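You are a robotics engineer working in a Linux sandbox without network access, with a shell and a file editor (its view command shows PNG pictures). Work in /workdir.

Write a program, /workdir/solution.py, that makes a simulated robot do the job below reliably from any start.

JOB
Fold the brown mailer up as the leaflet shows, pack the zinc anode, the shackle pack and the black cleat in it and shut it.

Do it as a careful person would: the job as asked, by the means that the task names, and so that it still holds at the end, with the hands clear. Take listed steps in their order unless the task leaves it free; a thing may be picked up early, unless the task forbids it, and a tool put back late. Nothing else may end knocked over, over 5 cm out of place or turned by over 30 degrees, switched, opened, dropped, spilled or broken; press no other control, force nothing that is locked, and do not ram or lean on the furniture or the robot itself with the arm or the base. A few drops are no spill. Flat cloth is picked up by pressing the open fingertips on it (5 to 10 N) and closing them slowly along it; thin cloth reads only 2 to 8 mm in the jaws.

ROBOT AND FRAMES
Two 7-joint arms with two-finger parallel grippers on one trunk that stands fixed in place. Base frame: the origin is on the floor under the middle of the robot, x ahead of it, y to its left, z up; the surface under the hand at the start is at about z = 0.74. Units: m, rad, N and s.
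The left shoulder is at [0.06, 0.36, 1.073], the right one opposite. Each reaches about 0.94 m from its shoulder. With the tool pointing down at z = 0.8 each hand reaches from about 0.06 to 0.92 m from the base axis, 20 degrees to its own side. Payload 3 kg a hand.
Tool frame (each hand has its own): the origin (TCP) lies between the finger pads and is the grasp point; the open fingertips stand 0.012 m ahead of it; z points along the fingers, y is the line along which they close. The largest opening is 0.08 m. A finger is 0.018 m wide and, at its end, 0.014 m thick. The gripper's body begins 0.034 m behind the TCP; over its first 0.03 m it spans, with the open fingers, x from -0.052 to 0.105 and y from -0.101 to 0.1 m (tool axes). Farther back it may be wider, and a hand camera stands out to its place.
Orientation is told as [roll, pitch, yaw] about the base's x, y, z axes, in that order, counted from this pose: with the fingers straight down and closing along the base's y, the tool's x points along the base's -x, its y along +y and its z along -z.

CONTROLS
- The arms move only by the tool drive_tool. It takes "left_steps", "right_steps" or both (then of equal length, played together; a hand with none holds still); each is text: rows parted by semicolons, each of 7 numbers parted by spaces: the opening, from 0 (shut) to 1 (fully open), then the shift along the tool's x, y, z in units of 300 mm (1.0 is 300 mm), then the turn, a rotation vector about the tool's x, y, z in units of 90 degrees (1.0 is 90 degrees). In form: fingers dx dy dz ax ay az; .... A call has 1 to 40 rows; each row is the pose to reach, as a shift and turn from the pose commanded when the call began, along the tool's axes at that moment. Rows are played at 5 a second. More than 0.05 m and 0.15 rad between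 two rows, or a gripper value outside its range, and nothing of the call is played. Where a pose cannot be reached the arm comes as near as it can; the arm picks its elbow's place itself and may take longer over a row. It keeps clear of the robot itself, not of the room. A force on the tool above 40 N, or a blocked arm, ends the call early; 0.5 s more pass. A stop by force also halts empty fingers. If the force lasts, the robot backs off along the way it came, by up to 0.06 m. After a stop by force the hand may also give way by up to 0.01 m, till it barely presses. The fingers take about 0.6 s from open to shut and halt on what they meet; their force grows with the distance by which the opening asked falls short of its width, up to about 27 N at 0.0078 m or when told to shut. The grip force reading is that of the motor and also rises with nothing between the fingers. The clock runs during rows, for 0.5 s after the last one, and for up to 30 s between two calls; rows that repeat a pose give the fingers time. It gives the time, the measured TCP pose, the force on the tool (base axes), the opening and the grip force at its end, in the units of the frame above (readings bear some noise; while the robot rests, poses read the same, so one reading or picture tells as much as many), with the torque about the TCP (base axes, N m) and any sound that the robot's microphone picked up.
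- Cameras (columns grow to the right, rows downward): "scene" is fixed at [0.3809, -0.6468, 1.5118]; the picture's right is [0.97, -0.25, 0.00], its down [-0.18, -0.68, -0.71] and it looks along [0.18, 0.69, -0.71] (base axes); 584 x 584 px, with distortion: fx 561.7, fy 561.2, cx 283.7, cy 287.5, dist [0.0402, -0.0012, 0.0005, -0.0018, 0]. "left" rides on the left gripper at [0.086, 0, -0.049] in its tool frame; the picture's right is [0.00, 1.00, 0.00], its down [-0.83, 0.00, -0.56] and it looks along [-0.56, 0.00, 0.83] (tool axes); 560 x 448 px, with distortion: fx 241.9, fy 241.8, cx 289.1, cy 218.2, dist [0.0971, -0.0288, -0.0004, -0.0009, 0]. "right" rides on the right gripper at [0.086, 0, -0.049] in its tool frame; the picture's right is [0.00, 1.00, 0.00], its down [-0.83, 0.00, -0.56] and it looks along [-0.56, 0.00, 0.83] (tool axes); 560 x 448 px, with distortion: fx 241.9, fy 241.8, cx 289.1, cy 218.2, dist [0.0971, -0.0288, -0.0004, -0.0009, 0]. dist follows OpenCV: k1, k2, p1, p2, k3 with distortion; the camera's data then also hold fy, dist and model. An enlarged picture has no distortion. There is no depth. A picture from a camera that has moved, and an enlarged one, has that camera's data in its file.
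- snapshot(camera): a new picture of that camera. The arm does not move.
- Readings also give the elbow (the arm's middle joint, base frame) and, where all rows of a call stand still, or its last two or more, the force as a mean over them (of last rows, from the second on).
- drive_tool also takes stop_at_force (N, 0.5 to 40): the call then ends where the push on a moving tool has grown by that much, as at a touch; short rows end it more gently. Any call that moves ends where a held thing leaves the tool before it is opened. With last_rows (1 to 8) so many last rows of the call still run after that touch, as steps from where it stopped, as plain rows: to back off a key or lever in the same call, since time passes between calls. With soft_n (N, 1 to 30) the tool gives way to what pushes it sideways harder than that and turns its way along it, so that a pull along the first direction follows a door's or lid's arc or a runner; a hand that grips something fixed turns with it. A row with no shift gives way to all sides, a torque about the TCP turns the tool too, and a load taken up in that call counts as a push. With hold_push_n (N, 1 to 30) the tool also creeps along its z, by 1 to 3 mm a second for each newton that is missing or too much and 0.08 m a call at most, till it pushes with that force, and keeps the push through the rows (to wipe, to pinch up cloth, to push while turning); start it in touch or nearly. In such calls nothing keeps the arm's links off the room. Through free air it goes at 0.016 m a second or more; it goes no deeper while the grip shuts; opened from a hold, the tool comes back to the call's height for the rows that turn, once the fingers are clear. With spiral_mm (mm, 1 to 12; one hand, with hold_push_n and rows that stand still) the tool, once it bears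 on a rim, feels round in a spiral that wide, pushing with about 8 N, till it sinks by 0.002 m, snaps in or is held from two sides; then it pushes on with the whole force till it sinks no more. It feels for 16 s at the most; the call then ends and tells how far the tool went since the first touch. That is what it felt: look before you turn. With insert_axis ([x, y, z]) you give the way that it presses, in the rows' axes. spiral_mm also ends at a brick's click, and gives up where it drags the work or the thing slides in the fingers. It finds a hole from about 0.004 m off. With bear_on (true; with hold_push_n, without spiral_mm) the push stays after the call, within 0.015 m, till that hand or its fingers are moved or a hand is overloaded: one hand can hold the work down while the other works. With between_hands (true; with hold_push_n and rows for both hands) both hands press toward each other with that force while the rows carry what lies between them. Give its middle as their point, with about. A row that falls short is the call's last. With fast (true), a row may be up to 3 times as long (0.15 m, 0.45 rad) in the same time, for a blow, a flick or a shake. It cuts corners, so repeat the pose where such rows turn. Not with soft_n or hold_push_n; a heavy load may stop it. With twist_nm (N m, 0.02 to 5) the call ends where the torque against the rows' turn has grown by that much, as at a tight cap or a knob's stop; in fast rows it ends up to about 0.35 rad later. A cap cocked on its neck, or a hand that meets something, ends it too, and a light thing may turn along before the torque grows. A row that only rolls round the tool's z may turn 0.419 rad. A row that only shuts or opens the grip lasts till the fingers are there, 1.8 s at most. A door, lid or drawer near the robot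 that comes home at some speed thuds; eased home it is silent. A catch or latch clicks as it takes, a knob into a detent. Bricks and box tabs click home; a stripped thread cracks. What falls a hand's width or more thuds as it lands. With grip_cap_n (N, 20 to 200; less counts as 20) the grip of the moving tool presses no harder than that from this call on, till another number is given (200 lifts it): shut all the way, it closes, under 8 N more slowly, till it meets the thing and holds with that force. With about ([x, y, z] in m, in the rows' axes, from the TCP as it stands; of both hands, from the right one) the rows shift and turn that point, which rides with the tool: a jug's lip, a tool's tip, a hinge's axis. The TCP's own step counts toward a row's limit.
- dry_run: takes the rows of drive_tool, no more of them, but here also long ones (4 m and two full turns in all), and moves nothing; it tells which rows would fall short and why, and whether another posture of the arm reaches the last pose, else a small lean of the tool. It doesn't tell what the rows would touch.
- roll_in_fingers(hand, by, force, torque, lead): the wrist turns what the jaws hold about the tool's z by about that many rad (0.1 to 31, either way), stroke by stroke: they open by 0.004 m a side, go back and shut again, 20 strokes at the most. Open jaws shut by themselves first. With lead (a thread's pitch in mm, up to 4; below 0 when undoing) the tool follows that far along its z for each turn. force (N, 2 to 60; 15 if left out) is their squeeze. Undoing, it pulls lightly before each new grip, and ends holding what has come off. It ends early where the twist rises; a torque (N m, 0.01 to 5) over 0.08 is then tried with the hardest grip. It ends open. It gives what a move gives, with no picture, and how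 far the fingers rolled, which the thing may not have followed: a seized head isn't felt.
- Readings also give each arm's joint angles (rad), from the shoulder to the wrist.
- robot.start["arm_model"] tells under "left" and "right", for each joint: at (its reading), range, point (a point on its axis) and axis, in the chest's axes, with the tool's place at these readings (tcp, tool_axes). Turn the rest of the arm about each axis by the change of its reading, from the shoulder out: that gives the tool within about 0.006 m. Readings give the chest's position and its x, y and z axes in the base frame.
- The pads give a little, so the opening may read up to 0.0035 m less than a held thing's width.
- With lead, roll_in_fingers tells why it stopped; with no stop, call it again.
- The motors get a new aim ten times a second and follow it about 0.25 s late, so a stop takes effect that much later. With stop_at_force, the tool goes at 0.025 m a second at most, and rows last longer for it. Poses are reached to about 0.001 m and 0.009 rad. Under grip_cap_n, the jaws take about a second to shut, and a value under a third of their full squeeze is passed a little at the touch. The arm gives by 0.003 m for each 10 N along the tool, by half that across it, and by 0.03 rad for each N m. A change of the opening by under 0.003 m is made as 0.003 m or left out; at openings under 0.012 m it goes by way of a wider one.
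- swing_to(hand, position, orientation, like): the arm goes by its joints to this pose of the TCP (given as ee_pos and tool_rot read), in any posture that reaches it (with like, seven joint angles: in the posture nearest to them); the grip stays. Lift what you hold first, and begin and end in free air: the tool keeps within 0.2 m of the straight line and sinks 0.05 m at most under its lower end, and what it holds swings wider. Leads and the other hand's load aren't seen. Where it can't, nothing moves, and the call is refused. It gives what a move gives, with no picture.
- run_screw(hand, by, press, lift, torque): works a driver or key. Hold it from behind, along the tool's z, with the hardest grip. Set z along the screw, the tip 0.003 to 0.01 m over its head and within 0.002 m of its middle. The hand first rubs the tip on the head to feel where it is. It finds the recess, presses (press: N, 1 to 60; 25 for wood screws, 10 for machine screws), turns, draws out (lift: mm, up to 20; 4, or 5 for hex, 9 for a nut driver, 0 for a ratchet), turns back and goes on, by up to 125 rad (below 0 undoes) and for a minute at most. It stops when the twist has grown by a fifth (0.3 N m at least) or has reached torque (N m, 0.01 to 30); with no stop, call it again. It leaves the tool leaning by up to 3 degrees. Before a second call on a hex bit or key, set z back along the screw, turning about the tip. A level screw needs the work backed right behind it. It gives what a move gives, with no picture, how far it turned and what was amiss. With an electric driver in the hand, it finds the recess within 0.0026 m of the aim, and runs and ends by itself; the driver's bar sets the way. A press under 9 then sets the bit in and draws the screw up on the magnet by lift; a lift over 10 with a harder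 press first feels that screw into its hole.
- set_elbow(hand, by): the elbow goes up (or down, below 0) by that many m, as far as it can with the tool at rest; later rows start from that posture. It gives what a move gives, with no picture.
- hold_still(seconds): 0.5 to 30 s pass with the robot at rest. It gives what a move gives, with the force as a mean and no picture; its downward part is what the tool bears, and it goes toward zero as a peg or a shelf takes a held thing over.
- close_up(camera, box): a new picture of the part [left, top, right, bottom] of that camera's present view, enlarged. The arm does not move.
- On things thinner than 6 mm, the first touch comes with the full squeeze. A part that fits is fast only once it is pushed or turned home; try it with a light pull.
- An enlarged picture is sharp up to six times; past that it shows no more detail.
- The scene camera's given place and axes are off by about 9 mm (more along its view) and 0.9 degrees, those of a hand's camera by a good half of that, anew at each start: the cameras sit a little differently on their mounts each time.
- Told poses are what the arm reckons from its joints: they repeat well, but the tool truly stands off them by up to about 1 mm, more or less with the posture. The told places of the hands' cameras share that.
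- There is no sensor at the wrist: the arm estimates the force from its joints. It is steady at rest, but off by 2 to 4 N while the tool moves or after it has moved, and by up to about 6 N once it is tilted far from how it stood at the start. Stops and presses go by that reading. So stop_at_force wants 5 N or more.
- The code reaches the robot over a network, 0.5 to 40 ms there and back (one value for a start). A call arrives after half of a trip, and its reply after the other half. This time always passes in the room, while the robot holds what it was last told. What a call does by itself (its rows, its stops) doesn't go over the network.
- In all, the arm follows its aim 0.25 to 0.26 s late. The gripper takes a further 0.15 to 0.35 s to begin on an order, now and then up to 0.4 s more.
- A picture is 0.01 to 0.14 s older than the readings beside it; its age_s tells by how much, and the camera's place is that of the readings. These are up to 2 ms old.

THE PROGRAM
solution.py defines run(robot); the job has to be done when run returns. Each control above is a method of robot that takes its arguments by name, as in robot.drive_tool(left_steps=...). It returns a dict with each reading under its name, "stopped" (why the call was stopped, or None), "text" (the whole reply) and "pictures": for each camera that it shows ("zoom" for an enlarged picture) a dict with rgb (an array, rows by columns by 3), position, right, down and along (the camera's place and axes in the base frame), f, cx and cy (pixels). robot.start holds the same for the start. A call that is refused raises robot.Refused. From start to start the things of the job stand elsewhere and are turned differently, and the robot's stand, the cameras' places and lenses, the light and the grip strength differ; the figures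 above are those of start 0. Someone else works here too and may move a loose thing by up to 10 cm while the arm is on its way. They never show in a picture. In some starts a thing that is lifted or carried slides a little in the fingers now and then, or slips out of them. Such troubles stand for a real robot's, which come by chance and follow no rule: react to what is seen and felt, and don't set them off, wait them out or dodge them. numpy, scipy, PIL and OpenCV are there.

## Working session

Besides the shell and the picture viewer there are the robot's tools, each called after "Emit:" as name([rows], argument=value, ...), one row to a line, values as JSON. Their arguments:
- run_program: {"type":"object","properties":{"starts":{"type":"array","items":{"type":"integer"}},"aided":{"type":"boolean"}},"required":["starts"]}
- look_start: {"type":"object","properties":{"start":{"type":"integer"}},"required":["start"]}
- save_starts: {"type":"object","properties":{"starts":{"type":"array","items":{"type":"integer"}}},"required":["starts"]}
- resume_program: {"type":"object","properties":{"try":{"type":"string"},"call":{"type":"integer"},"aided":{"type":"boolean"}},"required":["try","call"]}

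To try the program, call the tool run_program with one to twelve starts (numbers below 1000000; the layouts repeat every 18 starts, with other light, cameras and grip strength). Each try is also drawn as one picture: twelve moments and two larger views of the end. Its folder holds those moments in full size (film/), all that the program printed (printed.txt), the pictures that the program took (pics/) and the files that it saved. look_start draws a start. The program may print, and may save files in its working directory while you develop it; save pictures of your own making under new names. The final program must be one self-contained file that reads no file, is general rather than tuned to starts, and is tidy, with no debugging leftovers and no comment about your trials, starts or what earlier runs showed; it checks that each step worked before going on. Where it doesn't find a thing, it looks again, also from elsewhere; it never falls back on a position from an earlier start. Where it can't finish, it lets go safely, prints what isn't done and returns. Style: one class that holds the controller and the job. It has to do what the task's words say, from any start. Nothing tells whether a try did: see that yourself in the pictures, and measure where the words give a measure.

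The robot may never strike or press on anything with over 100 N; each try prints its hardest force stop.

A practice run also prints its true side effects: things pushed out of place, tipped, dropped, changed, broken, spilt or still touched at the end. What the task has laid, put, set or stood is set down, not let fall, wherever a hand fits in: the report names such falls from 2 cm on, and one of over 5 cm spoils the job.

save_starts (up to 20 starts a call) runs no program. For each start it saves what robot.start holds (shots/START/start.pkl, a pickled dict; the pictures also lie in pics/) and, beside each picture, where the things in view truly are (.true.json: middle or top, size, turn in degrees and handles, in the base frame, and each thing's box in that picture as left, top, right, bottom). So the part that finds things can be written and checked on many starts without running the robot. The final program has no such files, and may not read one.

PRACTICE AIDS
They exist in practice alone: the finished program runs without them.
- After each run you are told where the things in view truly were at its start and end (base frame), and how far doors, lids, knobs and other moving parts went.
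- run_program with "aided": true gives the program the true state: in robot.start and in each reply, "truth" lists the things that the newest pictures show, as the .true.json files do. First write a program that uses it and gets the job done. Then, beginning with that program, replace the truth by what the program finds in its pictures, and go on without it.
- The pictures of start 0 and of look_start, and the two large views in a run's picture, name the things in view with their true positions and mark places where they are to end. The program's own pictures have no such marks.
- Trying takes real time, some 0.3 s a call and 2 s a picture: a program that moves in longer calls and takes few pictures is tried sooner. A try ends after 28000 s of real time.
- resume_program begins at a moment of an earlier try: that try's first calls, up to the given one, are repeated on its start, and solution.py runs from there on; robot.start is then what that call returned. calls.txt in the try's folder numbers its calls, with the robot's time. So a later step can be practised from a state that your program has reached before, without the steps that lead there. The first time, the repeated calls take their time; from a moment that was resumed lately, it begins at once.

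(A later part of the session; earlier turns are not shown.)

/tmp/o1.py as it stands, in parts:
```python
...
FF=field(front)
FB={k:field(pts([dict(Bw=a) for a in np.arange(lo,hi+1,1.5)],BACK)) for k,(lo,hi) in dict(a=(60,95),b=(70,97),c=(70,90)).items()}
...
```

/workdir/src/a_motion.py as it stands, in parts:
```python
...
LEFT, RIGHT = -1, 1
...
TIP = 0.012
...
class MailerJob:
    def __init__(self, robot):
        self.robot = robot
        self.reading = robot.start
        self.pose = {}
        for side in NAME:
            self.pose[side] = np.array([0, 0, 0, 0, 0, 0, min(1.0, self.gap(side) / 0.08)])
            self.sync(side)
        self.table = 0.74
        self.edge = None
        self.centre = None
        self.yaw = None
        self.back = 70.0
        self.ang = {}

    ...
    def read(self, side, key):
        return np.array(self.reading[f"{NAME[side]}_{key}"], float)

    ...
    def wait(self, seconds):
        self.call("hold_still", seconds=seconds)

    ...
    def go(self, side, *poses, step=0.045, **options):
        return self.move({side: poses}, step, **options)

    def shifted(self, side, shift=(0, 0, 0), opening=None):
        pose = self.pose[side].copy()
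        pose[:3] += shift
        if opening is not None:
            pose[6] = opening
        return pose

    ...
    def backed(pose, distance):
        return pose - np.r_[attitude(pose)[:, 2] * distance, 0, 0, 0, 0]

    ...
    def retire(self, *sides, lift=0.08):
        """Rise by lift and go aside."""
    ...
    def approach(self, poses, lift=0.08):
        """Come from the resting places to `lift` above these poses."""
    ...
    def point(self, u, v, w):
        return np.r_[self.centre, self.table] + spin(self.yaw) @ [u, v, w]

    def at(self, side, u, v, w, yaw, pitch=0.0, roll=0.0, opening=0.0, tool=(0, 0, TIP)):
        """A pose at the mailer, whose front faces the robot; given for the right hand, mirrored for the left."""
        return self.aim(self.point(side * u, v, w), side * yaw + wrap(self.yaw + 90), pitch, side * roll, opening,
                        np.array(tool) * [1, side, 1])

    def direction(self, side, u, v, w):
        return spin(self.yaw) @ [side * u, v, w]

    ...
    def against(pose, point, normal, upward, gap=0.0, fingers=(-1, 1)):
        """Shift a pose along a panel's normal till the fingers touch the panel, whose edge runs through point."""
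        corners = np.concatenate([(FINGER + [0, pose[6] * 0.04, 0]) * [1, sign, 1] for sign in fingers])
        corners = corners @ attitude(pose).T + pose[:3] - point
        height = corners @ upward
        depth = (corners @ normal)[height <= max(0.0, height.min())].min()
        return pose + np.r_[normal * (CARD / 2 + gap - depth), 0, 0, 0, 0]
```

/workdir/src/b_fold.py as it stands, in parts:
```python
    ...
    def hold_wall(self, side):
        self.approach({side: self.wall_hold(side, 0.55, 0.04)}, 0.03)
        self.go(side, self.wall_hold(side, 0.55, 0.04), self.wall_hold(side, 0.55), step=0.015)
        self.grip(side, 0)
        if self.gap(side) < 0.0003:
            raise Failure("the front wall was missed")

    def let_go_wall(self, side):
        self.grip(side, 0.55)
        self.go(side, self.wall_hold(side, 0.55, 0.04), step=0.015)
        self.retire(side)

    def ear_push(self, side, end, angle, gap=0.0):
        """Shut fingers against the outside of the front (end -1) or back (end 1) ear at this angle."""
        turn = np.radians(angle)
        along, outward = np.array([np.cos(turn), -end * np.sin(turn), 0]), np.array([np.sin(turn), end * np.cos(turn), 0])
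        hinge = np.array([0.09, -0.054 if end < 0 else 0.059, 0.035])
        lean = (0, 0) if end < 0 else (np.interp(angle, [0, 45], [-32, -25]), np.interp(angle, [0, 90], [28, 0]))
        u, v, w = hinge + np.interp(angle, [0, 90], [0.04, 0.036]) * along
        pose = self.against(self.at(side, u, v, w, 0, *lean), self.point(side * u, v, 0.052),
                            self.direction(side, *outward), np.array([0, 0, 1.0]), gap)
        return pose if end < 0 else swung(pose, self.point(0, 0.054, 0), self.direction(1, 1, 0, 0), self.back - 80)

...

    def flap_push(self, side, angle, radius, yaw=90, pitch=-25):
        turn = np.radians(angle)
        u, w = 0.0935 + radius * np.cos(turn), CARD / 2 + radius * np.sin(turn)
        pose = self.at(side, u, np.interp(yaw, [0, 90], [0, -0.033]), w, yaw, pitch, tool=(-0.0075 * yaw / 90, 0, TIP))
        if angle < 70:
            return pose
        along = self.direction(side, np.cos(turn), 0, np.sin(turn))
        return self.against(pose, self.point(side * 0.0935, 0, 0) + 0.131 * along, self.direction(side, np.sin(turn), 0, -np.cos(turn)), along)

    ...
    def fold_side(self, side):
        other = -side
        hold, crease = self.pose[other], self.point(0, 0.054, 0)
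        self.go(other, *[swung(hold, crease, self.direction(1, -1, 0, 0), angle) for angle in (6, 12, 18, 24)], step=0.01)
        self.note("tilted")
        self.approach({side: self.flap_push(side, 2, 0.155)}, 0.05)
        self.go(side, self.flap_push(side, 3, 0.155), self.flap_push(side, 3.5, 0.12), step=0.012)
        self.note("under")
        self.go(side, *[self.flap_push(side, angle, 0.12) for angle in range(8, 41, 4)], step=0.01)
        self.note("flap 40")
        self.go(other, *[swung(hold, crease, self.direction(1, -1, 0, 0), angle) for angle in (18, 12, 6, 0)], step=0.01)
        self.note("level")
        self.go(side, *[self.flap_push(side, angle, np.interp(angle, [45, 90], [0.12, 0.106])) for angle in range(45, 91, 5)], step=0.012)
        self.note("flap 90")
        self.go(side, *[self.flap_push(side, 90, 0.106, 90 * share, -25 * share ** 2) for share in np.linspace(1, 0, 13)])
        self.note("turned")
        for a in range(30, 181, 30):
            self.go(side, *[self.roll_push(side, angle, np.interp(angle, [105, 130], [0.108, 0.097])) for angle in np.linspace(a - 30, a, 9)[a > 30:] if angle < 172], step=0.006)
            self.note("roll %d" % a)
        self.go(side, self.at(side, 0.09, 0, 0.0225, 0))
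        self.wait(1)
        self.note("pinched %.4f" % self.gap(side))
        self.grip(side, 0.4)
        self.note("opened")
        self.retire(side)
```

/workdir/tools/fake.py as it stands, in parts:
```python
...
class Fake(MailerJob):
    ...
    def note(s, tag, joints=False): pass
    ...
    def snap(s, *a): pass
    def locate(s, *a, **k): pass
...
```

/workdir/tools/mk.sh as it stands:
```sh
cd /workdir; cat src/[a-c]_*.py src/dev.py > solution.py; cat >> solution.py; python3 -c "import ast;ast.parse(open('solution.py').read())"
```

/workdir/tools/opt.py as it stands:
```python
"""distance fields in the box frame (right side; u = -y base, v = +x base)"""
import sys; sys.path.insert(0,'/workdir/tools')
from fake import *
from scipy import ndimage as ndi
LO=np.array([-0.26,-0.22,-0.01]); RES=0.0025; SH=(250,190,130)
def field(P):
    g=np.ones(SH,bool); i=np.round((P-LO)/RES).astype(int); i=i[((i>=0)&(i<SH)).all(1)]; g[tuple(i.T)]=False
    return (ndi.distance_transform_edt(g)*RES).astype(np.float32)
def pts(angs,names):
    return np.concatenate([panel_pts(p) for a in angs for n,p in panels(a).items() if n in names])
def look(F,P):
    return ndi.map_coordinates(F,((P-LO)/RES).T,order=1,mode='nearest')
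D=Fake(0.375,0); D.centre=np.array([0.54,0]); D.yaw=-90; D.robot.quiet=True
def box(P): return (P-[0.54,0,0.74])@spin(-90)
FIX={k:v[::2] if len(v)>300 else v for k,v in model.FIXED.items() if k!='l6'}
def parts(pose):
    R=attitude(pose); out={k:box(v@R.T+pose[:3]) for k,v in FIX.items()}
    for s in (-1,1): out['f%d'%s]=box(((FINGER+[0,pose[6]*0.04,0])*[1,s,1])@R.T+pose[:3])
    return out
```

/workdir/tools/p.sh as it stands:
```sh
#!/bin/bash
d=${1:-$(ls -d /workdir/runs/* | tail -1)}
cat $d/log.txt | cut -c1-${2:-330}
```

```bash
cd /workdir; python3 - <<'E'
s=open('src/b_fold.py').read()
old=s[s.index("    def ear_push("):s.index("    def flap_push")]
new='''    def ear_contact(self, side, end, hinge, angle, radius, height, gap, *hand, **fingers):
        """A hand against the outside of the front (end -1) or back (end 1) ear, whose hinge lies at v = hinge."""
        turn = np.radians(angle)
        u, v = 0.09 + radius * np.cos(turn), hinge - end * radius * np.sin(turn)
        return self.against(self.at(side, u, v, height, *hand), self.point(side * u, v, 0.052),
                            self.direction(side, np.sin(turn), end * np.cos(turn), 0), np.array([0, 0, 1.0]), gap, **fingers)

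    def front_ear(self, side, angle, gap=0.0):
        return self.ear_contact(side, -1, -0.054, angle, np.interp(angle, [0, 90], [0.04, 0.036]), 0.035, gap, 0)

    def back_ear(self, side, angle, gap=0.0):
        """The open jaws straddle the ear and turn with it, which keeps the gripper clear of the lid's wing."""
        hand = (np.interp(angle, [0, 15, 80], [90, 85, 0]), -34, np.interp(angle, [0, 15, 30, 45, 100], [-7, 1, 12, 18, 22]),
                0.9, (0, -0.036, TIP))
        return self.ear_contact(side, 1, np.interp(angle, [30, 100], [0.055, 0.06]), angle, 0.04, 0.033, gap, *hand, fingers=(-side,))

    def fold_ears(self, side):
        start = self.back_ear(side, 0, 0.023)
        self.approach({side: self.backed(start, 0.04)}, 0.03)
        for name, push, start in (("Be", self.back_ear, start), ("Fe", self.front_ear, self.front_ear(side, 0, 0.007))):
            self.go(side, self.backed(start, 0.04))
            self.go(side, start, push(side, 0), step=0.01)
            self.note("behind")
            for a in (30, 60, 90, 120, 150):
                self.go(side, *[push(side, angle) for angle in np.linspace(a - 30, a, 5)], step=0.008)
                self.note("ear %d" % a)
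            self.wait(4)
            self.go(side, *[push(side, angle) for angle in (130, 110, 90)], push(side, 85, 0.008), step=0.015)
            self.ang["LR"[side > 0] + name] = 85
            self.go(side, self.backed(self.pose[side], 0.055))
            self.note("ear done")
        self.retire(side)

    def straighten_back(self, side):
        """Nudge the back wall upright by the lid's wing, as it sags under the lid's weight."""
        def push(angle, radius=0.125):
            turn = np.radians(angle)
            return self.at(side, 0.122, 0.054 + radius * np.cos(turn), radius * np.sin(turn), 90, -25, 0, 1, (0, -0.04, TIP))

        self.go(side, self.backed(push(54), 0.06))
        self.go(side, *[push(angle) for angle in (54, 65, 75, 85, 95, 100)], step=0.012)
        self.note("pushed")
        self.go(side, *[push(angle) for angle in (95, 90, 85, 80, 75, 70, 65)], step=0.006)
        self.go(side, self.backed(push(65), 0.06))
        self.note("straightened")

'''
s=s.replace(old,new)
old=s[s.index("        self.note(\"flap 90\")"):s.index("        self.go(side, *[self.flap_push(side, 90, 0.106, 90 * share")]
new='''        self.note("flap 90")
        if self.repush:
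            self.go(side, *[self.flap_push(side, angle, 0.12) for angle in (75, 60, 45, 35)], self.flap_push(side, 35, 0.16), step=0.02)
            self.go(side, self.shifted(side, (0, 0, 0.08)))
            self.ang["LR"[side > 0] + "ow"] = 50
            self.straighten_back(side)
            self.go(side, self.flap_push(side, 35, 0.16) + [0, 0, 0.08, 0, 0, 0, 0], self.flap_push(side, 35, 0.16))
            self.go(side, self.flap_push(side, 35, 0.12), *[self.flap_push(side, angle, np.interp(angle, [45, 90], [0.12, 0.106])) for angle in range(45, 91, 5)], step=0.012)
            self.note("flap 90")
'''
s=s.replace(old,new)
open('src/b_fold.py','w').write(s)
s=open('src/a_motion.py').read()
s=s.replace("        self.back = 70.0\n","        self.repush = True\n")
open('src/a_motion.py','w').write(s)
E
cat > /tmp/t6.py <<'E'
import sys; sys.path.insert(0,'/workdir/tools')
from fake import *
for side,lane in ((RIGHT,0),(LEFT,0.05),(LEFT,-0.02),(RIGHT,0.05)):
    print('==',side,lane)
    d=Fake(0.375,lane); d.centre=np.array([0.54,lane]); d.yaw=-90; d.ang=dict(Fw=90,Bw=70); d.robot.quiet=True; S='LR'[side>0]
    d.retire(LEFT,RIGHT); d.hold_wall(-side); d.robot.quiet=False; d.robot.lim=0.004
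    d.fold_ears(side)
    d.fold_side(side)
E
python3 /tmp/t6.py
```

```text
== 1 0
#14 fold_ears (5 rows): ARMS l.block/r.body 11@4
#18 fold_ears (7 rows): r.IK -36@6
#19 fold_ears (5 rows): r.IK -32@0
#20 fold_ears (5 rows): r.IK -30@4
#21 fold_ears (5 rows): r.IK -38@4
#22 fold_ears (5 rows): r.IK -46@4
#23 fold_ears (5 rows): r.IK -51@4, ARMS l.wrist/r.wrist 11@4
#24 fold_ears (5 rows): r.IK -53@3, ARMS l.wrist/r.wrist 4@4
#26 fold_ears (5 rows): r.IK -52@0, ARMS l.wrist/r.wrist 5@0
#27 fold_ears (2 rows): r.IK -60@1
#28 fold_ears>retire (9 rows): r.IK -121@8
#29 fold_side (8 rows): l.body-lid -0@7, l.body-Llidwg -1@7
#34 fold_side (8 rows): l.body-lid 1@0, l.body-Llidwg 0@0
#48 fold_side (8 rows): r.body-Riw -0@7
#49 fold_side (8 rows): r.body-Riw -1@4
#50 fold_side (5 rows): r.body-Riw -1@2
#51 fold_side (1 rows): r.body-Riw -1@0
#53 fold_side>grip (1 rows): r.body-Riw -1@0
== -1 0.05
#14 fold_ears (5 rows): ARMS l.body/r.block 8@4
#18 fold_ears (7 rows): l.j6 23@5, l.IK -22@6
#19 fold_ears (5 rows): l.IK -18@0, l.j6 23@0
#20 fold_ears (5 rows): l.IK -16@4, l.j6 23@0
#21 fold_ears (5 rows): l.IK -24@4, l.j6 23@0
#22 fold_ears (5 rows): l.IK -32@4, l.j6 23@0, ARMS l.wrist/r.wrist 12@4
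#23 fold_ears (5 rows): l.IK -36@4, l.j6 23@0, ARMS l.wrist/r.wrist 6@4, ARMS l.fore/r.wrist 13@4
#24 fold_ears (5 rows): l.IK -37@3, l.j6 23@0, ARMS l.wrist/r.wrist 4@4, ARMS l.fore/r.wrist 2@4
#26 fold_ears (5 rows): l.IK -37@1, l.j6 23@0, ARMS l.wrist/r.fore 4@0, ARMS l.fore/r.wrist 5@0, ARMS l.wrist/r.wrist 6@2
#27 fold_ears (2 rows): l.IK -47@1, l.j6 23@0
#28 fold_ears>retire (8 rows): l.IK -114@7, l.j6 23@0
#29 fold_side (8 rows): r.body-lid -0@7, r.body-Rlidwg -1@7
#34 fold_side (8 rows): r.body-lid 1@0, r.body-Rlidwg 0@0
#48 fold_side (8 rows): l.body-Liw -0@7
#49 fold_side (8 rows): l.body-Liw -1@4
#50 fold_side (5 rows): l.body-Liw -1@2
#51 fold_side (1 rows): l.body-Liw -1@0
#53 fold_side>grip (1 rows): l.body-Liw -1@0
== -1 -0.02
#14 fold_ears (5 rows): ARMS l.body/r.block 8@4
#18 fold_ears (7 rows): l.IK -45@6
#19 fold_ears (5 rows): l.IK -41@0
#20 fold_ears (5 rows): l.IK -39@4
#21 fold_ears (5 rows): l.IK -46@4
#22 fold_ears (5 rows): l.IK -54@4
#23 fold_ears (5 rows): l.IK -59@4
#24 fold_ears (5 rows): l.IK -61@3
#26 fold_ears (5 rows): l.IK -61@0
#27 fold_ears (2 rows): l.IK -68@1
#28 fold_ears>retire (9 rows): l.IK -136@7
#29 fold_side (8 rows): r.body-lid -0@7, r.body-Rlidwg -1@7
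#34 fold_side (8 rows): r.body-lid 1@0, r.body-Rlidwg 0@0
#48 fold_side (8 rows): l.body-Liw -0@7
#49 fold_side (8 rows): l.body-Liw -1@4
#50 fold_side (5 rows): l.body-Liw -1@2
#51 fold_side (1 rows): l.body-Liw -1@0
#53 fold_side>grip (1 rows): l.body-Liw -1@0
== 1 0.05
#14 fold_ears (5 rows): ARMS l.block/r.body 11@4
#18 fold_ears (7 rows): r.j6 34@4, r.IK -45@6
#19 fold_ears (5 rows): r.IK -41@0, r.j6 34@0
#20 fold_ears (5 rows): r.IK -39@4, r.j6 34@0
#21 fold_ears (5 rows): r.IK -47@4, r.j6 34@0
#22 fold_ears (5 rows): r.IK -56@4, r.j6 34@0
#23 fold_ears (5 rows): r.IK -61@4, r.j6 34@0
#24 fold_ears (5 rows): r.IK -63@4, r.j6 34@0
#26 fold_ears (5 rows): r.IK -63@0, r.j6 34@0
#27 fold_ears (2 rows): r.IK -68@1, r.j6 34@0
#28 fold_ears>retire (10 rows): r.IK -120@9, r.j6 34@0
#29 fold_side (8 rows): l.body-lid -0@7, l.body-Llidwg -1@7
#34 fold_side (8 rows): l.body-lid 1@0, l.body-Llidwg 0@0
#48 fold_side (8 rows): r.body-Riw -0@7
#49 fold_side (8 rows): r.body-Riw -1@4
#50 fold_side (5 rows): r.body-Riw -1@2
#51 fold_side (1 rows): r.body-Riw -1@0
#53 fold_side>grip (1 rows): r.body-Riw -1@0
```

```bash
cd /workdir; cat > /tmp/t7.py <<'E'
import sys; sys.path.insert(0,'/workdir/tools')
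from fake import *
side,lane=RIGHT,0
d=Fake(0.375,lane); d.centre=np.array([0.54,lane]); d.yaw=-90; d.ang=dict(Fw=90,Bw=70); d.robot.quiet=True; S='LR'[side>0]
d.retire(LEFT,RIGHT); d.hold_wall(-side); d.robot.lim=0.004
d.note=lambda t: print(t,d.robot.q['right'].round(2))
d.fold_ears(side); print(ARM['right'].rng.T)
E
python3 /tmp/t7.py
cat > /tmp/o2.py <<'E'
import sys; sys.path.insert(0,'/tmp')
from o1 import *
for al,k in ((60,'b'),(75,'b'),(100,'c'),(125,'c'),(148,'c')):
  for p,r in ((-15,10),(-20,10),(-25,10),(-20,20),(-25,20),(-30,15)):
    pose=D.ear_contact(RIGHT,1,np.interp(al,[30,100],[0.055,0.06]),al,0.04,0.033,0,np.interp(al,[0,15,80],[90,85,0]),p,r,0.9,(0,-0.036,TIP),fingers=(-1,))
    c={}
    for n,Q in parts(pose).items(): c[n+'-B']=look(FB[k],Q).min(); c[n+'-F']=look(FF,Q).min()
    print(al,p,r,' '.join('%s %.0f'%(k,1e3*v) for k,v in sorted(c.items(),key=lambda kv:kv[1])[:3]))
E
python3 /tmp/o2.py
```

```text
behind [ 0.01  0.57  0.4   2.21  1.33  0.31 -2.49]
ear 30 [ 0.06  0.52  0.35  2.25  1.26  0.42 -2.04]
ear 60 [ 0.14  0.55  0.4   2.16  2.17  0.18 -2.27]
ear 90 [ 0.89  0.58 -0.27  2.08  2.71  0.2  -2.1 ]
ear 120 [ 0.89  0.6  -0.26  2.03  2.71  0.19 -2.08]
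ear 150 [ 0.88  0.64 -0.24  1.97  2.69  0.15 -2.05]
ear done [ 0.9   0.4  -0.31  2.24  2.7   0.18 -2.13]
behind [ 0.28  0.69  0.33  1.92  2.72 -0.52 -2.25]
ear 30 [ 0.27  0.7   0.32  1.89  2.72 -0.52 -2.27]
ear 60 [ 0.28  0.73  0.31  1.84  2.72 -0.52 -2.28]
ear 90 [ 0.31  0.76  0.3   1.79  2.72 -0.52 -2.27]
ear 120 [ 0.34  0.77  0.3   1.76  2.72 -0.52 -2.25]
ear 150 [ 0.38  0.78  0.3   1.75  2.72 -0.52 -2.21]
ear done [ 0.24  0.61  0.36  1.9   2.72 -0.52 -2.27]
[[-2.862 -1.728 -2.862  0.105 -2.862 -0.576 -3.648]
 [ 2.862  1.728  2.862  3.037  2.862  3.124  2.077]]
60 -15 10 body-B 0 block-B 0 l7-B 3
60 -20 10 block-B 0 body-B 3 l7-B 12
60 -25 10 block-B 2 body-B 10 f1-F 16
60 -20 20 block-B 0 body-B 3 l7-B 8
60 -25 20 block-B 0 body-B 10 l7-B 16
60 -30 15 block-B 6 f1-F 14 body-B 16
75 -15 10 block-B 0 l7-B 4 body-B 7
75 -20 10 block-B 0 body-B 13 l7-B 15
75 -25 10 block-B 0 body-B 21 cam-F 24
75 -20 20 block-B 0 l7-B 13 body-B 13
75 -25 20 block-B 0 body-B 20 cam-F 23
75 -30 15 block-B 6 f-1-F 24 body-F 25
100 -15 10 block-B 1 body-F 19 cam-F 20
100 -20 10 block-B 7 body-F 18 cam-F 20
100 -25 10 block-B 14 body-F 18 cam-F 23
100 -20 20 block-B 7 cam-F 21 f-1-F 24
100 -25 20 block-B 14 cam-F 23 f-1-F 24
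100 -30 15 block-B 21 body-F 24 f-1-F 24
125 -15 10 block-B 0 body-F 10 cam-F 17
125 -20 10 block-B 3 body-F 5 cam-F 17
125 -25 10 body-F 5 block-B 10 cam-F 19
125 -20 20 block-B 3 cam-F 17 body-F 18
125 -25 20 block-B 10 body-F 17 cam-F 19
125 -30 15 body-F 11 block-B 17 cam-F 21
148 -15 10 block-B 0 body-F 8 l7-B 11
148 -20 10 block-B 0 body-F 4 cam-F 9
148 -25 10 body-F 1 block-B 1 cam-F 11
148 -20 20 block-B 0 cam-F 9 f-1-B 13
148 -25 20 block-B 2 body-F 8 cam-F 11
148 -30 15 body-F 1 block-B 8 cam-F 12
```

```bash
cd /workdir; python3 - <<'E'
s=open('src/b_fold.py').read()
old=s[s.index("        hand = (np.interp(angle, [0, 15, 80]"):s.index("        return self.ear_contact(side, 1,")]
new='''        opening = np.interp(angle, [75, 120], [0.9, 0.5])
        hand = (np.interp(angle, [0, 15, 80], [90, 85, 0]), -34, np.interp(angle, [0, 15, 30, 50, 90], [-7, 1, 12, 16, 10]),
                opening, (0, -0.04 * opening, TIP))
'''
s=s.replace(old,new)
s=s.replace('''            self.go(side, self.backed(self.pose[side], 0.055))
            self.note("ear done")''','''            self.go(side, self.backed(self.pose[side], 0.055), *[self.backed(push(side, angle), 0.07) for angle in (60, 30, 0) if name == "Be"])
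            self.note("ear done")''')
open('src/b_fold.py','w').write(s)
E
python3 /tmp/t7.py; python3 /tmp/t6.py | grep -v fold_side
```

```text
behind [ 0.01  0.57  0.4   2.21  1.33  0.31 -2.49]
ear 30 [ 0.06  0.52  0.35  2.25  1.26  0.42 -2.04]
ear 60 [ 0.25  0.55  0.3   2.12  2.38  0.13 -2.42]
ear 90 [ 1.17  0.72 -0.5   1.97  2.71  0.03 -1.89]
ear 120 [ 1.15  0.74 -0.49  1.94  2.7   0.01 -1.89]
ear 150 [ 1.11  0.77 -0.44  1.86  2.68 -0.03 -1.87]
ear done [ 0.77  0.38 -0.47  2.32  1.45  0.68 -2.46]
behind [ 1.44  0.6  -0.81  2.38  0.95  0.52 -0.16]
ear 30 [ 1.41  0.62 -0.81  2.34  0.95  0.55 -0.17]
ear 60 [ 1.38  0.66 -0.81  2.28  0.93  0.58 -0.15]
ear 90 [ 1.37  0.7  -0.8   2.21  0.92  0.61 -0.12]
ear 120 [ 1.38  0.72 -0.79  2.17  0.91  0.63 -0.08]
ear 150 [ 1.41  0.72 -0.79  2.16  0.9   0.64 -0.03]
ear done [ 1.48  0.57 -0.95  2.28  0.78  0.67 -0.05]
[[-2.862 -1.728 -2.862  0.105 -2.862 -0.576 -3.648]
 [ 2.862  1.728  2.862  3.037  2.862  3.124  2.077]]
== 1 0
#14 fold_ears (5 rows): ARMS l.block/r.body 10@4, ARMS l.wrist/r.wrist 12@4
#24 fold_ears (5 rows): ARMS l.wrist/r.wrist 15@4
#26 fold_ears (5 rows): ARMS l.wrist/r.wrist 15@0
== -1 0.05
#14 fold_ears (5 rows): ARMS l.body/r.block 8@4, ARMS l.wrist/r.wrist 8@4
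#23 fold_ears (5 rows): ARMS l.wrist/r.wrist 13@4
#24 fold_ears (5 rows): ARMS l.wrist/r.wrist 6@4, ARMS l.fore/r.wrist 15@4
#26 fold_ears (5 rows): ARMS l.wrist/r.wrist 7@0
== -1 -0.02
#14 fold_ears (5 rows): ARMS l.body/r.block 8@4, ARMS l.wrist/r.wrist 11@4
== 1 0.05
#14 fold_ears (5 rows): ARMS l.block/r.body 10@4, ARMS l.wrist/r.wrist 10@4
```

```bash
cd /workdir; python3 - <<'E'
s=open('src/b_fold.py').read()
old=s[s.index("        opening = np.interp(angle, [75, 120]"):s.index("        return self.ear_contact(side, 1,")]
new='''        opening = np.interp(angle, [75, 120], [0.9, 0.6])
        hand = (np.interp(angle, [0, 15, 100], [90, 85, 5]), np.interp(angle, [60, 100], [-34, -25]),
                np.interp(angle, [0, 15, 30, 60, 100], [-7, 1, 12, 19, 25]), opening, (0, -0.04 * opening, TIP))
'''
s=s.replace(old,new)
open('src/b_fold.py','w').write(s)
E
python3 /tmp/t7.py; python3 /tmp/t6.py | grep -v fold_side
cat > /tmp/o2.py <<'E'
import sys; sys.path.insert(0,'/tmp')
from o1 import *
for al in range(0,151,15):
    pose=D.back_ear(RIGHT,al); c={}; k='b' if al<80 else 'c'
    for n,Q in parts(pose).items(): c[n+'-B']=look(FB[k],Q).min(); c[n+'-F']=look(FF,Q).min(); c[n+'-T']=Q[:,2].min()
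    print(al,' '.join('%s %.0f'%(k,1e3*v) for k,v in sorted(c.items(),key=lambda kv:kv[1])[:3]))
E
python3 /tmp/o2.py
```

```text
behind [ 0.01  0.57  0.4   2.21  1.33  0.31 -2.49]
ear 30 [ 0.06  0.52  0.31  2.24  1.15  0.49 -2.04]
ear 60 [ 0.06  0.53  0.43  2.24  1.64  0.3  -2.03]
ear 90 [ 0.17  0.58  0.43  2.1   2.08  0.08 -1.94]
ear 120 [ 0.25  0.62  0.38  2.01  2.24  0.03 -1.92]
ear 150 [ 0.24  0.66  0.41  1.95  2.2  -0.01 -1.89]
ear done [-0.17  0.38  0.49  2.34  1.16  0.39 -2.35]
behind [ 1.18  0.47 -0.57  2.42  0.69  0.4   0.01]
ear 30 [ 1.16  0.5  -0.58  2.37  0.68  0.43  0.  ]
ear 60 [ 1.14  0.54 -0.57  2.31  0.67  0.46  0.01]
ear 90 [ 1.14  0.57 -0.57  2.24  0.66  0.5   0.04]
ear 120 [ 1.15  0.6  -0.57  2.2   0.66  0.52  0.08]
ear 150 [ 1.19  0.6  -0.56  2.18  0.65  0.52  0.12]
ear done [ 1.24  0.43 -0.71  2.3   0.53  0.57  0.12]
[[-2.862 -1.728 -2.862  0.105 -2.862 -0.576 -3.648]
 [ 2.862  1.728  2.862  3.037  2.862  3.124  2.077]]
== 1 0
== -1 0.05
== -1 -0.02
== 1 0.05
0 block-B 8 body-B 13 cam-T 16
15 block-B 10 f1-F 12 body-B 13
30 block-B 5 f1-F 8 body-B 11
45 f1-F 4 block-B 8 body-B 12
60 f1-F 3 block-B 11 body-B 14
75 block-B 7 f1-F 12 body-B 13
90 block-B 16 cam-F 19 f-1-F 23
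105 block-B 11 cam-F 20 f-1-F 23
120 block-B 8 cam-F 17 f-1-B 21
135 block-B 4 cam-F 12 f-1-B 17
150 block-B 0 cam-F 6 f-1-B 11
```

```bash
cd /workdir; cat > /tmp/job.py <<'E'
def job(d):
    d.edge, d.lane = 0.41, 0.0
    d.locate()
    d.hold_wall(LEFT); d.note('held')
    d.fold_ears(RIGHT)
    d.let_go_wall(LEFT)
    d.hold_wall(RIGHT); d.note('held')
    d.fold_ears(LEFT)
    d.fold_side(LEFT)
    d.snap('scene', 'right')
    d.note('end')
E
bash tools/mk.sh < /tmp/job.py
```

```text
(no output)
```

Emit:
resume_program(try="035_start16", call=85, aided=true)

```text
start 16: the program ran to its end; ended at 375 s after 82 calls; force stops 0; side effects: parcel front is still touched; parcel left side is still touched; parcel left inner is still touched; picture: runs/039_start16/film.png
truly, at the start (base frame, m): brown mailer middle [0.592, -0.08, 0.741], turned 120.0 degrees; zinc anode middle [0.696, 0.234, 0.748], turned -20.0 degrees; brown mailer inside top [0.589, -0.082, 0.743], turned 120.0 degrees; shackle pack middle [0.526, -0.354, 0.748], turned -173.0 degrees; black cleat middle [0.597, 0.279, 0.748], turned 119.0 degrees; brown mailer right front ear middle [0.608, 0.061, 0.741], turned to -0.0 degrees (shut 90.0, open 0.0); red pouring cup middle [0.755, 0.398, 0.77], turned -90.0 degrees; brown mailer right inner wall middle [0.496, 0.089, 0.741], turned to 0.0 degrees (shut 90.0, open 0.0); brown mailer right wall top middle [0.513, 0.059, 0.741], turned to 0.0 degrees (shut 90.0, open 0.0); brown mailer left outer wall middle [0.654, -0.188, 0.741], turned to -0.0 degrees (shut 90.0, open 0.0); brown mailer left wall top middle [0.671, -0.219, 0.741], turned to 0.0 degrees (shut 90.0, open 0.0); brown mailer left back ear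 middle [0.576, -0.22, 0.741], turned to 0.0 degrees (shut 90.0, open 0.0); wing nut middle [0.615, 0.43, 0.751], turned -90.0 degrees; brown mailer left inner wall middle [0.688, -0.248, 0.741], turned to 0.0 degrees (shut 90.0, open 0.0); wing nut middle [0.675, 0.43, 0.751], turned -75.0 degrees; brown mailer right outer wall middle [0.53, 0.029, 0.741], turned to -0.0 degrees (shut 90.0, open 0.0)
truly, at the end (base frame, m): brown mailer middle [0.54, 0.0, 0.742], turned -90.0 degrees; zinc anode middle [0.696, 0.237, 0.748], turned -20.0 degrees; shackle pack middle [0.526, -0.354, 0.748], turned -173.0 degrees; black cleat middle [0.597, 0.279, 0.748], turned 119.0 degrees; brown mailer left inner wall middle [0.539, 0.072, 0.784], turned to 98.9 degrees (shut 90.0, open 0.0); brown mailer left outer wall middle [0.539, 0.094, 0.773], turned to 88.8 degrees (shut 90.0, open 0.0); brown mailer left wall top middle [0.539, 0.092, 0.807], turned to 47.2 degrees (shut 90.0, open 0.0); brown mailer left front ear middle [0.509, 0.09, 0.772], turned to 89.4 degrees (shut 90.0, open 0.0); brown mailer right front ear middle [0.51, -0.092, 0.772], turned to 85.2 degrees (shut 90.0, open 0.0); brown mailer front wall middle [0.486, 0.0, 0.773], turned to 89.9 degrees (shut 90.0, open 0.0); brown mailer right outer wall middle [0.541, -0.125, 0.742], turned to 0.3 degrees (shut 90.0, open 0.0); brown mailer right back ear middle [0.581, -0.094, 0.777], turned to 78.8 degrees (shut 90.0, open 0.0); brown mailer back wall middle [0.603, 0.001, 0.772], turned to 72.4 degrees (shut 90.0, open 0.0); brown mailer left lid wing middle [0.626, 0.106, 0.852], turned to 3.0 degrees (shut 90.0, open 0.0); brown mailer right wall top middle [0.541, -0.16, 0.742], turned to -0.2 degrees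 (shut 90.0, open 0.0); brown mailer lid middle [0.628, 0.001, 0.852], turned to 0.6 degrees (shut 90.0, open 0.0)
truly, parts that move: brown mailer right front ear turns from 90 (shut) to 0 (open) degrees: -0 at the start, -1.5 to 148.5 on the way, 85.2 at the end; brown mailer right inner wall turns from 90 (shut) to 0 (open) degrees: 0 at the start, 0 to 0.2 on the way, 0.1 at the end; brown mailer right wall top turns from 90 (shut) to 0 (open) degrees: 0 at the start, -0.2 to 0 on the way, -0.2 at the end; brown mailer left outer wall turns from 90 (shut) to 0 (open) degrees: -0 at the start, -0 to 90.4 on the way, 88.8 at the end; brown mailer left wall top turns from 90 (shut) to 0 (open) degrees: 0 at the start, 0 to 65.9 on the way, 47.2 at the end; brown mailer left back ear turns from 90 (shut) to 0 (open) degrees: 0 at the start, -0.7 to 140.9 on the way, 89 at the end; brown mailer left inner wall turns from 90 (shut) to 0 (open) degrees: 0 at the start, 0 to 98.9 on the way, 98.9 at the end; brown mailer right outer wall turns from 90 (shut) to 0 (open) degrees: -0 at the start, -0 to 0.3 on the way, 0.3 at the end
```

```bash
cd /workdir; bash tools/p.sh
```

```text
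#1 located t201  |  | l(-1 -0 1) r(-1 -1 -1)
#5 held t207 Bw=67 Fw=90 | d(-2 1 1) 0 t0 | l(-1 -2 3) r(-2 -1 -0)
#9 behind t213 Fw=90 RBe=8 | d(-1 0 1) 0 t0 | l(-1 -0 4) r(0 -0 -1)
#10 ear 30 t215 Fw=91 RBe=23 | d(-2 0 1) -1 t1 | l(-2 1 4) r(-1 -2 -1)
#11 ear 60 t217 Bw=90 Fw=90 RBe=55 RFe=-2 | d(-2 0 1) 0 t0 | l(-2 4 3) r(-1 -2 -1)
#12 ear 90 t220 Bw=84 Fw=90 RBe=87 RFe=-2 | d(-2 1 0) 0 t0 | l(-0 2 2) r(-3 -1 -0)
#13 ear 120 t222 Bw=78 Fw=90 RBe=114 RFe=-2 | d(-2 1 1) 0 t0 | l(0 2 2) r(-4 -2 -0)
#14 ear 150 t224 Bw=65 Fw=90 RBe=138 RFe=-2 | d(-2 1 1) 0 t0 | l(1 2 2) r(-3 -2 -1)
#17 ear done t234 Fw=90 RBe=79 | d(-1 1 1) 0 t0 | l(-1 -0 3) r(-2 1 -0)
#19 behind t240 Bw=65 Fw=90 RBe=79 | d(-1 1 1) 0 t0 | l(-1 -0 5) r(-1 -0 0)
#20 ear 30 t241 Bw=65 Fw=90 RBe=79 RFe=22 | d(-3 3 1) 1 t0 | l(2 -0 5) r(-6 -0 0)
#21 ear 60 t243 Bw=66 Fw=90 RBe=79 RFe=55 | d(-3 2 1) 1 t0 | l(-0 2 6) r(-4 -2 1)
#22 ear 90 t244 Fw=90 RBe=79 RFe=98 | d(-3 1 0) 0 t0 | l(0 2 3) r(-1 -3 -1)
#23 ear 120 t246 Bw=66 Fw=90 RBe=79 RFe=122 | d(-2 1 0) 0 t0 | l(-1 2 4) r(-2 -2 -1)
#24 ear 150 t247 Bw=66 Fw=90 RBe=79 RFe=148 | d(-2 0 1) 0 t0 | l(-1 -0 2) r(-1 -1 -1)
#27 ear done t254 Fw=90 RBe=79 RFe=85 | d(-2 1 0) 0 t0 | l(-1 2 6) r(-1 -1 0)
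#35 held t273 Bw=67 Fw=90 RBe=79 RFe=85 | d(0 0 1) 0 t0 | l(-0 1 1) r(-1 0 1)
#39 behind t280 Fw=90 LBe=6 RBe=79 RFe=85 | d(-0 -1 1) 0 t0 | l(-2 0 0) r(-2 -1 3)
#40 ear 30 t281 Fw=90 LBe=22 RBe=79 RFe=85 | d(-0 -1 1) 0 t1 | l(-0 1 1) r(-3 -1 4)
#41 ear 60 t284 Bw=89 Fw=90 LBe=56 RBe=79 RFe=85 | d(-0 -1 1) 0 t0 | l(-1 2 -0) r(-4 -3 3)
#42 ear 90 t287 Bw=84 Fw=90 LBe=90 RBe=79 RFe=85 | d(0 0 1) -1 t0 | l(-1 1 2) r(-3 -2 2)
#43 ear 120 t288 Bw=76 Fw=90 LBe=118 RBe=79 RFe=85 | d(0 0 1) -1 t0 | l(-2 3 2) r(-2 -1 1)
#44 ear 150 t290 Bw=65 Fw=90 LBe=140 RBe=79 RFe=85 | d(0 0 1) -1 t0 | l(-2 0 1) r(-2 -0 2)
#47 ear done t301 Fw=90 LBe=81 RBe=79 RFe=85 | d(-0 -1 1) 0 t0 | l(-2 1 0) r(-2 -0 2)
#49 behind t306 Bw=65 Fw=90 LBe=81 LFe=2 RBe=79 RFe=85 | d(0 0 1) -1 t0 | l(-1 -0 0) r(-3 0 3)
#50 ear 30 t308 Bw=65 Fw=90 LBe=81 LFe=26 RBe=79 RFe=85 | d(1 2 0) -2 t0 | l(-3 0 3) r(-2 -1 3)
#51 ear 60 t309 Bw=65 Fw=90 LBe=81 LFe=58 RBe=79 RFe=85 | d(1 1 0) -1 t0 | l(-1 1 1) r(-1 -1 2)
#52 ear 90 t311 Fw=90 LBe=81 LFe=99 RBe=79 RFe=85 | d(1 -0 1) -1 t0 | l(-1 3 1) r(-3 -3 4)
#53 ear 120 t312 Bw=65 Fw=90 LBe=81 LFe=122 RBe=79 RFe=85 | d(-0 -1 0) 0 t0 | l(0 1 1) r(-4 -4 3)
#54 ear 150 t314 Bw=66 Fw=90 LBe=81 LFe=148 RBe=79 RFe=85 | d(-0 -1 1) 0 t0 | l(1 1 1) r(-3 -2 2)
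#57 ear done t321 Fw=90 LBe=81 LFe=85 RBe=79 RFe=85 | d(-0 -1 1) 0 t0 | l(-0 1 0) r(-2 -0 2)
#59 tilted t325 Bw=66 Fw=91 LBe=81 LFe=85 RBe=79 RFe=85 | d(-1 5 22) 0 t23 | l(-1 1 1) r(-2 1 -1)
#62 under t332 Bw=66 Fw=91 LFe=85 RBe=79 RFe=85 | d(3 6 22) 0 t23 | l(-1 7 2) r(-2 -5 0)
#63 flap 40 t335 Bw=66 Fw=91 LBe=81 LFe=85 Liw=12 Low=23 Lwt=15 RBe=79 RFe=85 | d(1 5 22) 0 t23 | l(0 3 2) r(-2 -2 -2)
#64 level t337 Bw=66 Fw=89 LBe=81 LFe=85 Liw=7 Low=35 Lwt=10 RBe=79 RFe=85 | d(1 2 1) -2 t0 | l(-3 1 1) r(-1 -1 2)
#65 flap 90 t340 Fw=90 LBe=87 LFe=89 Liw=6 Low=85 Lwt=9 RBe=79 RFe=85 | d(0 0 1) -1 t0 | l(-1 3 0) r(-2 -1 -2)
#69 pushed t348 Fw=90 LBe=88 LFe=85 Llidwg=16 Low=36 Lwt=3 RBe=79 RFe=85 | d(-1 -2 1) 0 t0 | l(1 -1 1) r(-4 -2 -0)
#71 straightened t352 Bw=75 Fw=90 Llidwg=3 Lwt=3 RBe=79 RFe=85 Rlidwg=-2 | d(0 0 1) -1 t0 | l(-0 -1 -0) r(-1 -1 -2)
#73 flap 90 t357 Fw=90 LBe=88 LFe=89 Liw=3 Llidwg=3 Low=87 Lwt=6 RBe=79 RFe=85 | d(0 0 1) -1 t0 | l(-2 0 2) r(-3 0 3)
#74 turned t362 Fw=90 LBe=88 LFe=89 Liw=4 Llidwg=3 Low=85 Lwt=7 RBe=79 RFe=85 | d(0 0 1) -1 t0 | l(-2 0 2) r(-2 -2 1)
#75 roll 30 t365 Fw=90 LBe=91 LFe=90 Liw=13 Llidwg=3 Low=90 Lwt=16 RBe=79 RFe=85 | d(0 0 0) -1 t0 | l(-1 1 4) r(-2 -2 2)
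#76 roll 60 t368 Fw=90 LBe=94 LFe=90 Liw=12 Llidwg=3 Low=90 Lwt=46 RBe=79 RFe=85 | d(0 0 0) -1 t0 | l(-1 -0 3) r(-3 -2 2)
#77 roll 90 t371 Bw=73 Fw=90 LBe=100 LFe=90 Liw=22 Llidwg=3 Low=90 Lwt=66 RBe=79 RFe=85 | d(0 0 1) -1 t0 | l(-0 2 2) r(-2 -3 0)
#78 roll 120 t373 Bw=72 Fw=90 LBe=92 LFe=89 Liw=62 Llidwg=3 Low=88 Lwt=59 RBe=79 RFe=85 | d(0 0 0) -1 t0 | l(-1 -1 3) r(-2 -2 2)
#79 !! stopped in row 8 (left hand): the held thing left the tool; the commanded pose is now the measured one  
FAILED stopped in row 8 (left hand): the held thing left the tool; the commanded pose is now the measured one
#82 end t375 Bw=72 Fw=90 LFe=89 Liw=99 Llidwg=3 Low=89 Lwt=47 RBe=79 RFe=85 | d(0 0 1) -1 t0 | l(0 0 1) r(-2 -0 0) [ 0.9  0.6 -0.3  2.2  0.4  0.5  0.3] [ 0.3  0.5  0.2  2.3  1.5  0.5 -2.5]
```

```bash
cd /workdir; grep -HE "(Fw|Bw|front wall|back wall)[=: ]+1[3-9][0-9]" runs/*/log.txt runs/*/printed.txt 2>/dev/null | cut -c1-210 | tail -30; grep -HE "front done" runs/*/log.txt | cut -c1-150 | tail
```

```text
runs/023_start7/log.txt:#7 top 145 t=124 Bw=2 Fw=140 LFe=-6 RFe=-6 | box [0.457, 0.087, 0.744] -85 t2 | FL[5.5, -0.2, 12.4] FR[-10.6, -3.7, 3.8]  
runs/023_start7/log.txt:#9 SHORT t=132 Fw=140 LFe=-6 RFe=-6 | box [0.457, 0.087, 0.742] -85 t1 | FL[6.1, 1.3, 12.8] FR[-12.0, -5.3, 4.5]  ['right hand out of reach, approached as far as the arm can: row 21 (row
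runs/024_start7/log.txt:#4 held 135 0 t=95 Bw=4 Fw=135 LFe=-1 RFe=-1 | box [0.454, 0.088, 0.746] -86 t5 | FL[-0.5, -0.7, 13.7] FR[-4.2, 0.5, -1.0]  
runs/024_start7/log.txt:#6 held 135 0 t=100 Bw=4 Fw=134 LFe=-1 RFe=-1 | box [0.454, 0.088, 0.746] -86 t4 | FL[-0.9, -0.6, 14.9] FR[-4.6, -0.4, -1.1]  
runs/024_start7/log.txt:#9 held 135 3 t=108 Bw=4 Fw=135 LFe=-1 RFe=-1 | box [0.454, 0.087, 0.746] -86 t4 | FL[-0.1, -0.7, 13.8] FR[-2.8, -0.8, -0.5]  
runs/024_start7/log.txt:#12 held 135 6 t=119 Bw=3 Fw=134 LFe=-1 RFe=-1 | box [0.454, 0.087, 0.744] -86 t3 | FL[0.2, -0.8, 13.8] FR[-1.9, 0.4, -0.8]  
runs/024_start7/log.txt:#15 held 135 15 t=139 Bw=4 Fw=134 LFe=-1 RFe=-1 | box [0.454, 0.087, 0.745] -86 t4 | FL[0.5, -1.1, 13.6] FR[-2.6, 0.6, 0.0]  
runs/024_start7/log.txt:#18 held 135 30 t=174 Bw=3 Fw=134 LFe=-1 RFe=-1 | box [0.454, 0.087, 0.745] -86 t3 | FL[1.1, -1.3, 13.3] FR[-1.8, -0.5, -1.1]  
runs/024_start7/log.txt:#21 held 135 30 t=210 Bw=3 Fw=134 LFe=-1 RFe=-1 | box [0.455, 0.087, 0.745] -86 t3 | FL[1.4, -1.5, 13.2] FR[-1.8, -0.3, -0.3]  
runs/024_start7/log.txt:#24 held 140 10 t=225 Bw=4 Fw=138 LFe=-4 RFe=-4 | box [0.455, 0.087, 0.745] -86 t4 | FL[2.1, -1.7, 12.7] FR[-5.4, -1.3, 0.6]  
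runs/034_start16/log.txt:#29 front 135 t72 Fw=132 | d(-0 3 0) 0 t0 | l(-1 2 16) r(-6 -2 2)
runs/035_start16/log.txt:#13 back 142 t149 Bw=138 Fw=75 LBe=-2 lid=12 RBe=-2 | d(2 -8 0) 1 t0 | l(1 -2 14) r(-5 1 3)
runs/031_start16/log.txt:#28 front done t72 Fw=68 | d(6 14 0) 8 t0 | l(3 2 15) r(-1 -0 -2)
runs/034_start16/log.txt:#31 front done t78 Fw=76 | d(-0 3 0) 0 t0 | l(-1 2 16) r(-2 0 -2)
```

```bash
cd /workdir; cut -c1-130 runs/024_start7/log.txt; cut -c1-130 runs/023_start7/log.txt
```

```text
tool z [-0.2582 -0.0181 -0.9659] [ 0.7054  0.0493 -0.7071]
#4 held 135 0 t=95 Bw=4 Fw=135 LFe=-1 RFe=-1 | box [0.454, 0.088, 0.746] -86 t5 | FL[-0.5, -0.7, 13.7] FR[-4.2, 0.5, -1.0]  
#5 back t=97 Fw=68 LFe=-1 RFe=-1 | box [0.454, 0.088, 0.742] -86 t0 | FL[-0.6, -0.6, 13.9] FR[0.4, 0.5, -0.2]  
#6 held 135 0 t=100 Bw=4 Fw=134 LFe=-1 RFe=-1 | box [0.454, 0.088, 0.746] -86 t4 | FL[-0.9, -0.6, 14.9] FR[-4.6, -0.4, -1.1]  
#7 back t=102 Fw=72 LFe=-1 RFe=-1 | box [0.454, 0.088, 0.742] -86 t0 | FL[0.0, -0.8, 13.8] FR[1.6, 0.9, -1.3]  
#9 held 135 3 t=108 Bw=4 Fw=135 LFe=-1 RFe=-1 | box [0.454, 0.087, 0.746] -86 t4 | FL[-0.1, -0.7, 13.8] FR[-2.8, -0.8, -0.5]  
#10 back t=110 Fw=78 LFe=-1 RFe=-1 | box [0.454, 0.087, 0.742] -86 t0 | FL[0.5, -1.0, 12.7] FR[1.4, 1.4, -0.2]  
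#12 held 135 6 t=119 Bw=3 Fw=134 LFe=-1 RFe=-1 | box [0.454, 0.087, 0.744] -86 t3 | FL[0.2, -0.8, 13.8] FR[-1.9, 0.4, -0.8]  
#13 back t=121 Fw=79 LFe=-1 RFe=-1 | box [0.454, 0.087, 0.742] -86 t0 | FL[0.6, -1.1, 13.3] FR[2.0, 2.2, -1.0]  
#15 held 135 15 t=139 Bw=4 Fw=134 LFe=-1 RFe=-1 | box [0.454, 0.087, 0.745] -86 t4 | FL[0.5, -1.1, 13.6] FR[-2.6, 0.6, 0.0]  
#16 back t=141 Fw=80 LFe=-1 RFe=-1 | box [0.454, 0.087, 0.742] -86 t0 | FL[0.9, -1.2, 12.9] FR[2.0, 0.9, -0.7]  
#18 held 135 30 t=174 Bw=3 Fw=134 LFe=-1 RFe=-1 | box [0.454, 0.087, 0.745] -86 t3 | FL[1.1, -1.3, 13.3] FR[-1.8, -0.5, -1.1]  
#19 back t=176 Fw=80 LFe=-1 RFe=-1 | box [0.454, 0.087, 0.742] -86 t0 | FL[1.1, -1.6, 13.3] FR[1.7, 1.9, -0.8]  
#21 held 135 30 t=210 Bw=3 Fw=134 LFe=-1 RFe=-1 | box [0.455, 0.087, 0.745] -86 t3 | FL[1.4, -1.5, 13.2] FR[-1.8, -0.3, -0.3]  
#22 back t=212 Fw=80 LFe=-1 RFe=-1 | box [0.455, 0.087, 0.742] -86 t0 | FL[1.7, -1.7, 12.5] FR[1.8, 1.7, -1.5]  
#24 held 140 10 t=225 Bw=4 Fw=138 LFe=-4 RFe=-4 | box [0.455, 0.087, 0.745] -86 t4 | FL[2.1, -1.7, 12.7] FR[-5.4, -1.3, 0.6]  
#25 back t=227 Fw=82 LFe=-1 RFe=-1 | box [0.455, 0.087, 0.742] -86 t0 | FL[2.2, -1.9, 12.4] FR[1.2, 1.4, -0.8]  
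#26 later t=258 Fw=82 LFe=-1 RFe=-1 | box [0.455, 0.087, 0.742] -86 t0 | FL[1.2, -1.8, 13.2] FR[1.2, 1.6, -0.7]  
#27 later t=288 Fw=82 LFe=-1 RFe=-1 | box [0.455, 0.087, 0.742] -86 t0 | FL[1.1, -1.9, 13.3] FR[1.3, 1.7, -0.8]  
#4 top 125 t=96 Bw=3 Fw=124 | box [0.453, 0.088, 0.744] -86 t3 | FL[-3.3, -0.1, 15.5] FR[-1.8, -1.0, -0.5]  
#5 held t=117 Bw=3 Fw=124 | box [0.454, 0.088, 0.744] -86 t3 | FL[-2.7, -0.2, 15.1] FR[-1.5, -0.9, -0.6]  
#6 back t=119 Fw=73 | box [0.454, 0.088, 0.742] -86 t0 | FL[-2.6, -0.2, 15.2] FR[1.9, 1.2, 0.0]  
#7 top 145 t=124 Bw=2 Fw=140 LFe=-6 RFe=-6 | box [0.457, 0.087, 0.744] -85 t2 | FL[5.5, -0.2, 12.4] FR[-10.6, -3.7, 3.8]  
#8 back t=127 Fw=78 LFe=-1 RFe=-1 | box [0.457, 0.087, 0.742] -85 t0 | FL[4.6, 0.7, 13.7] FR[2.1, 2.0, -1.5]  
SHORT right 0.01588683798158578
#9 SHORT t=132 Fw=140 LFe=-6 RFe=-6 | box [0.457, 0.087, 0.742] -85 t1 | FL[6.1, 1.3, 12.8] FR[-12.0, -5.3, 4.5]  ['right hand out
```

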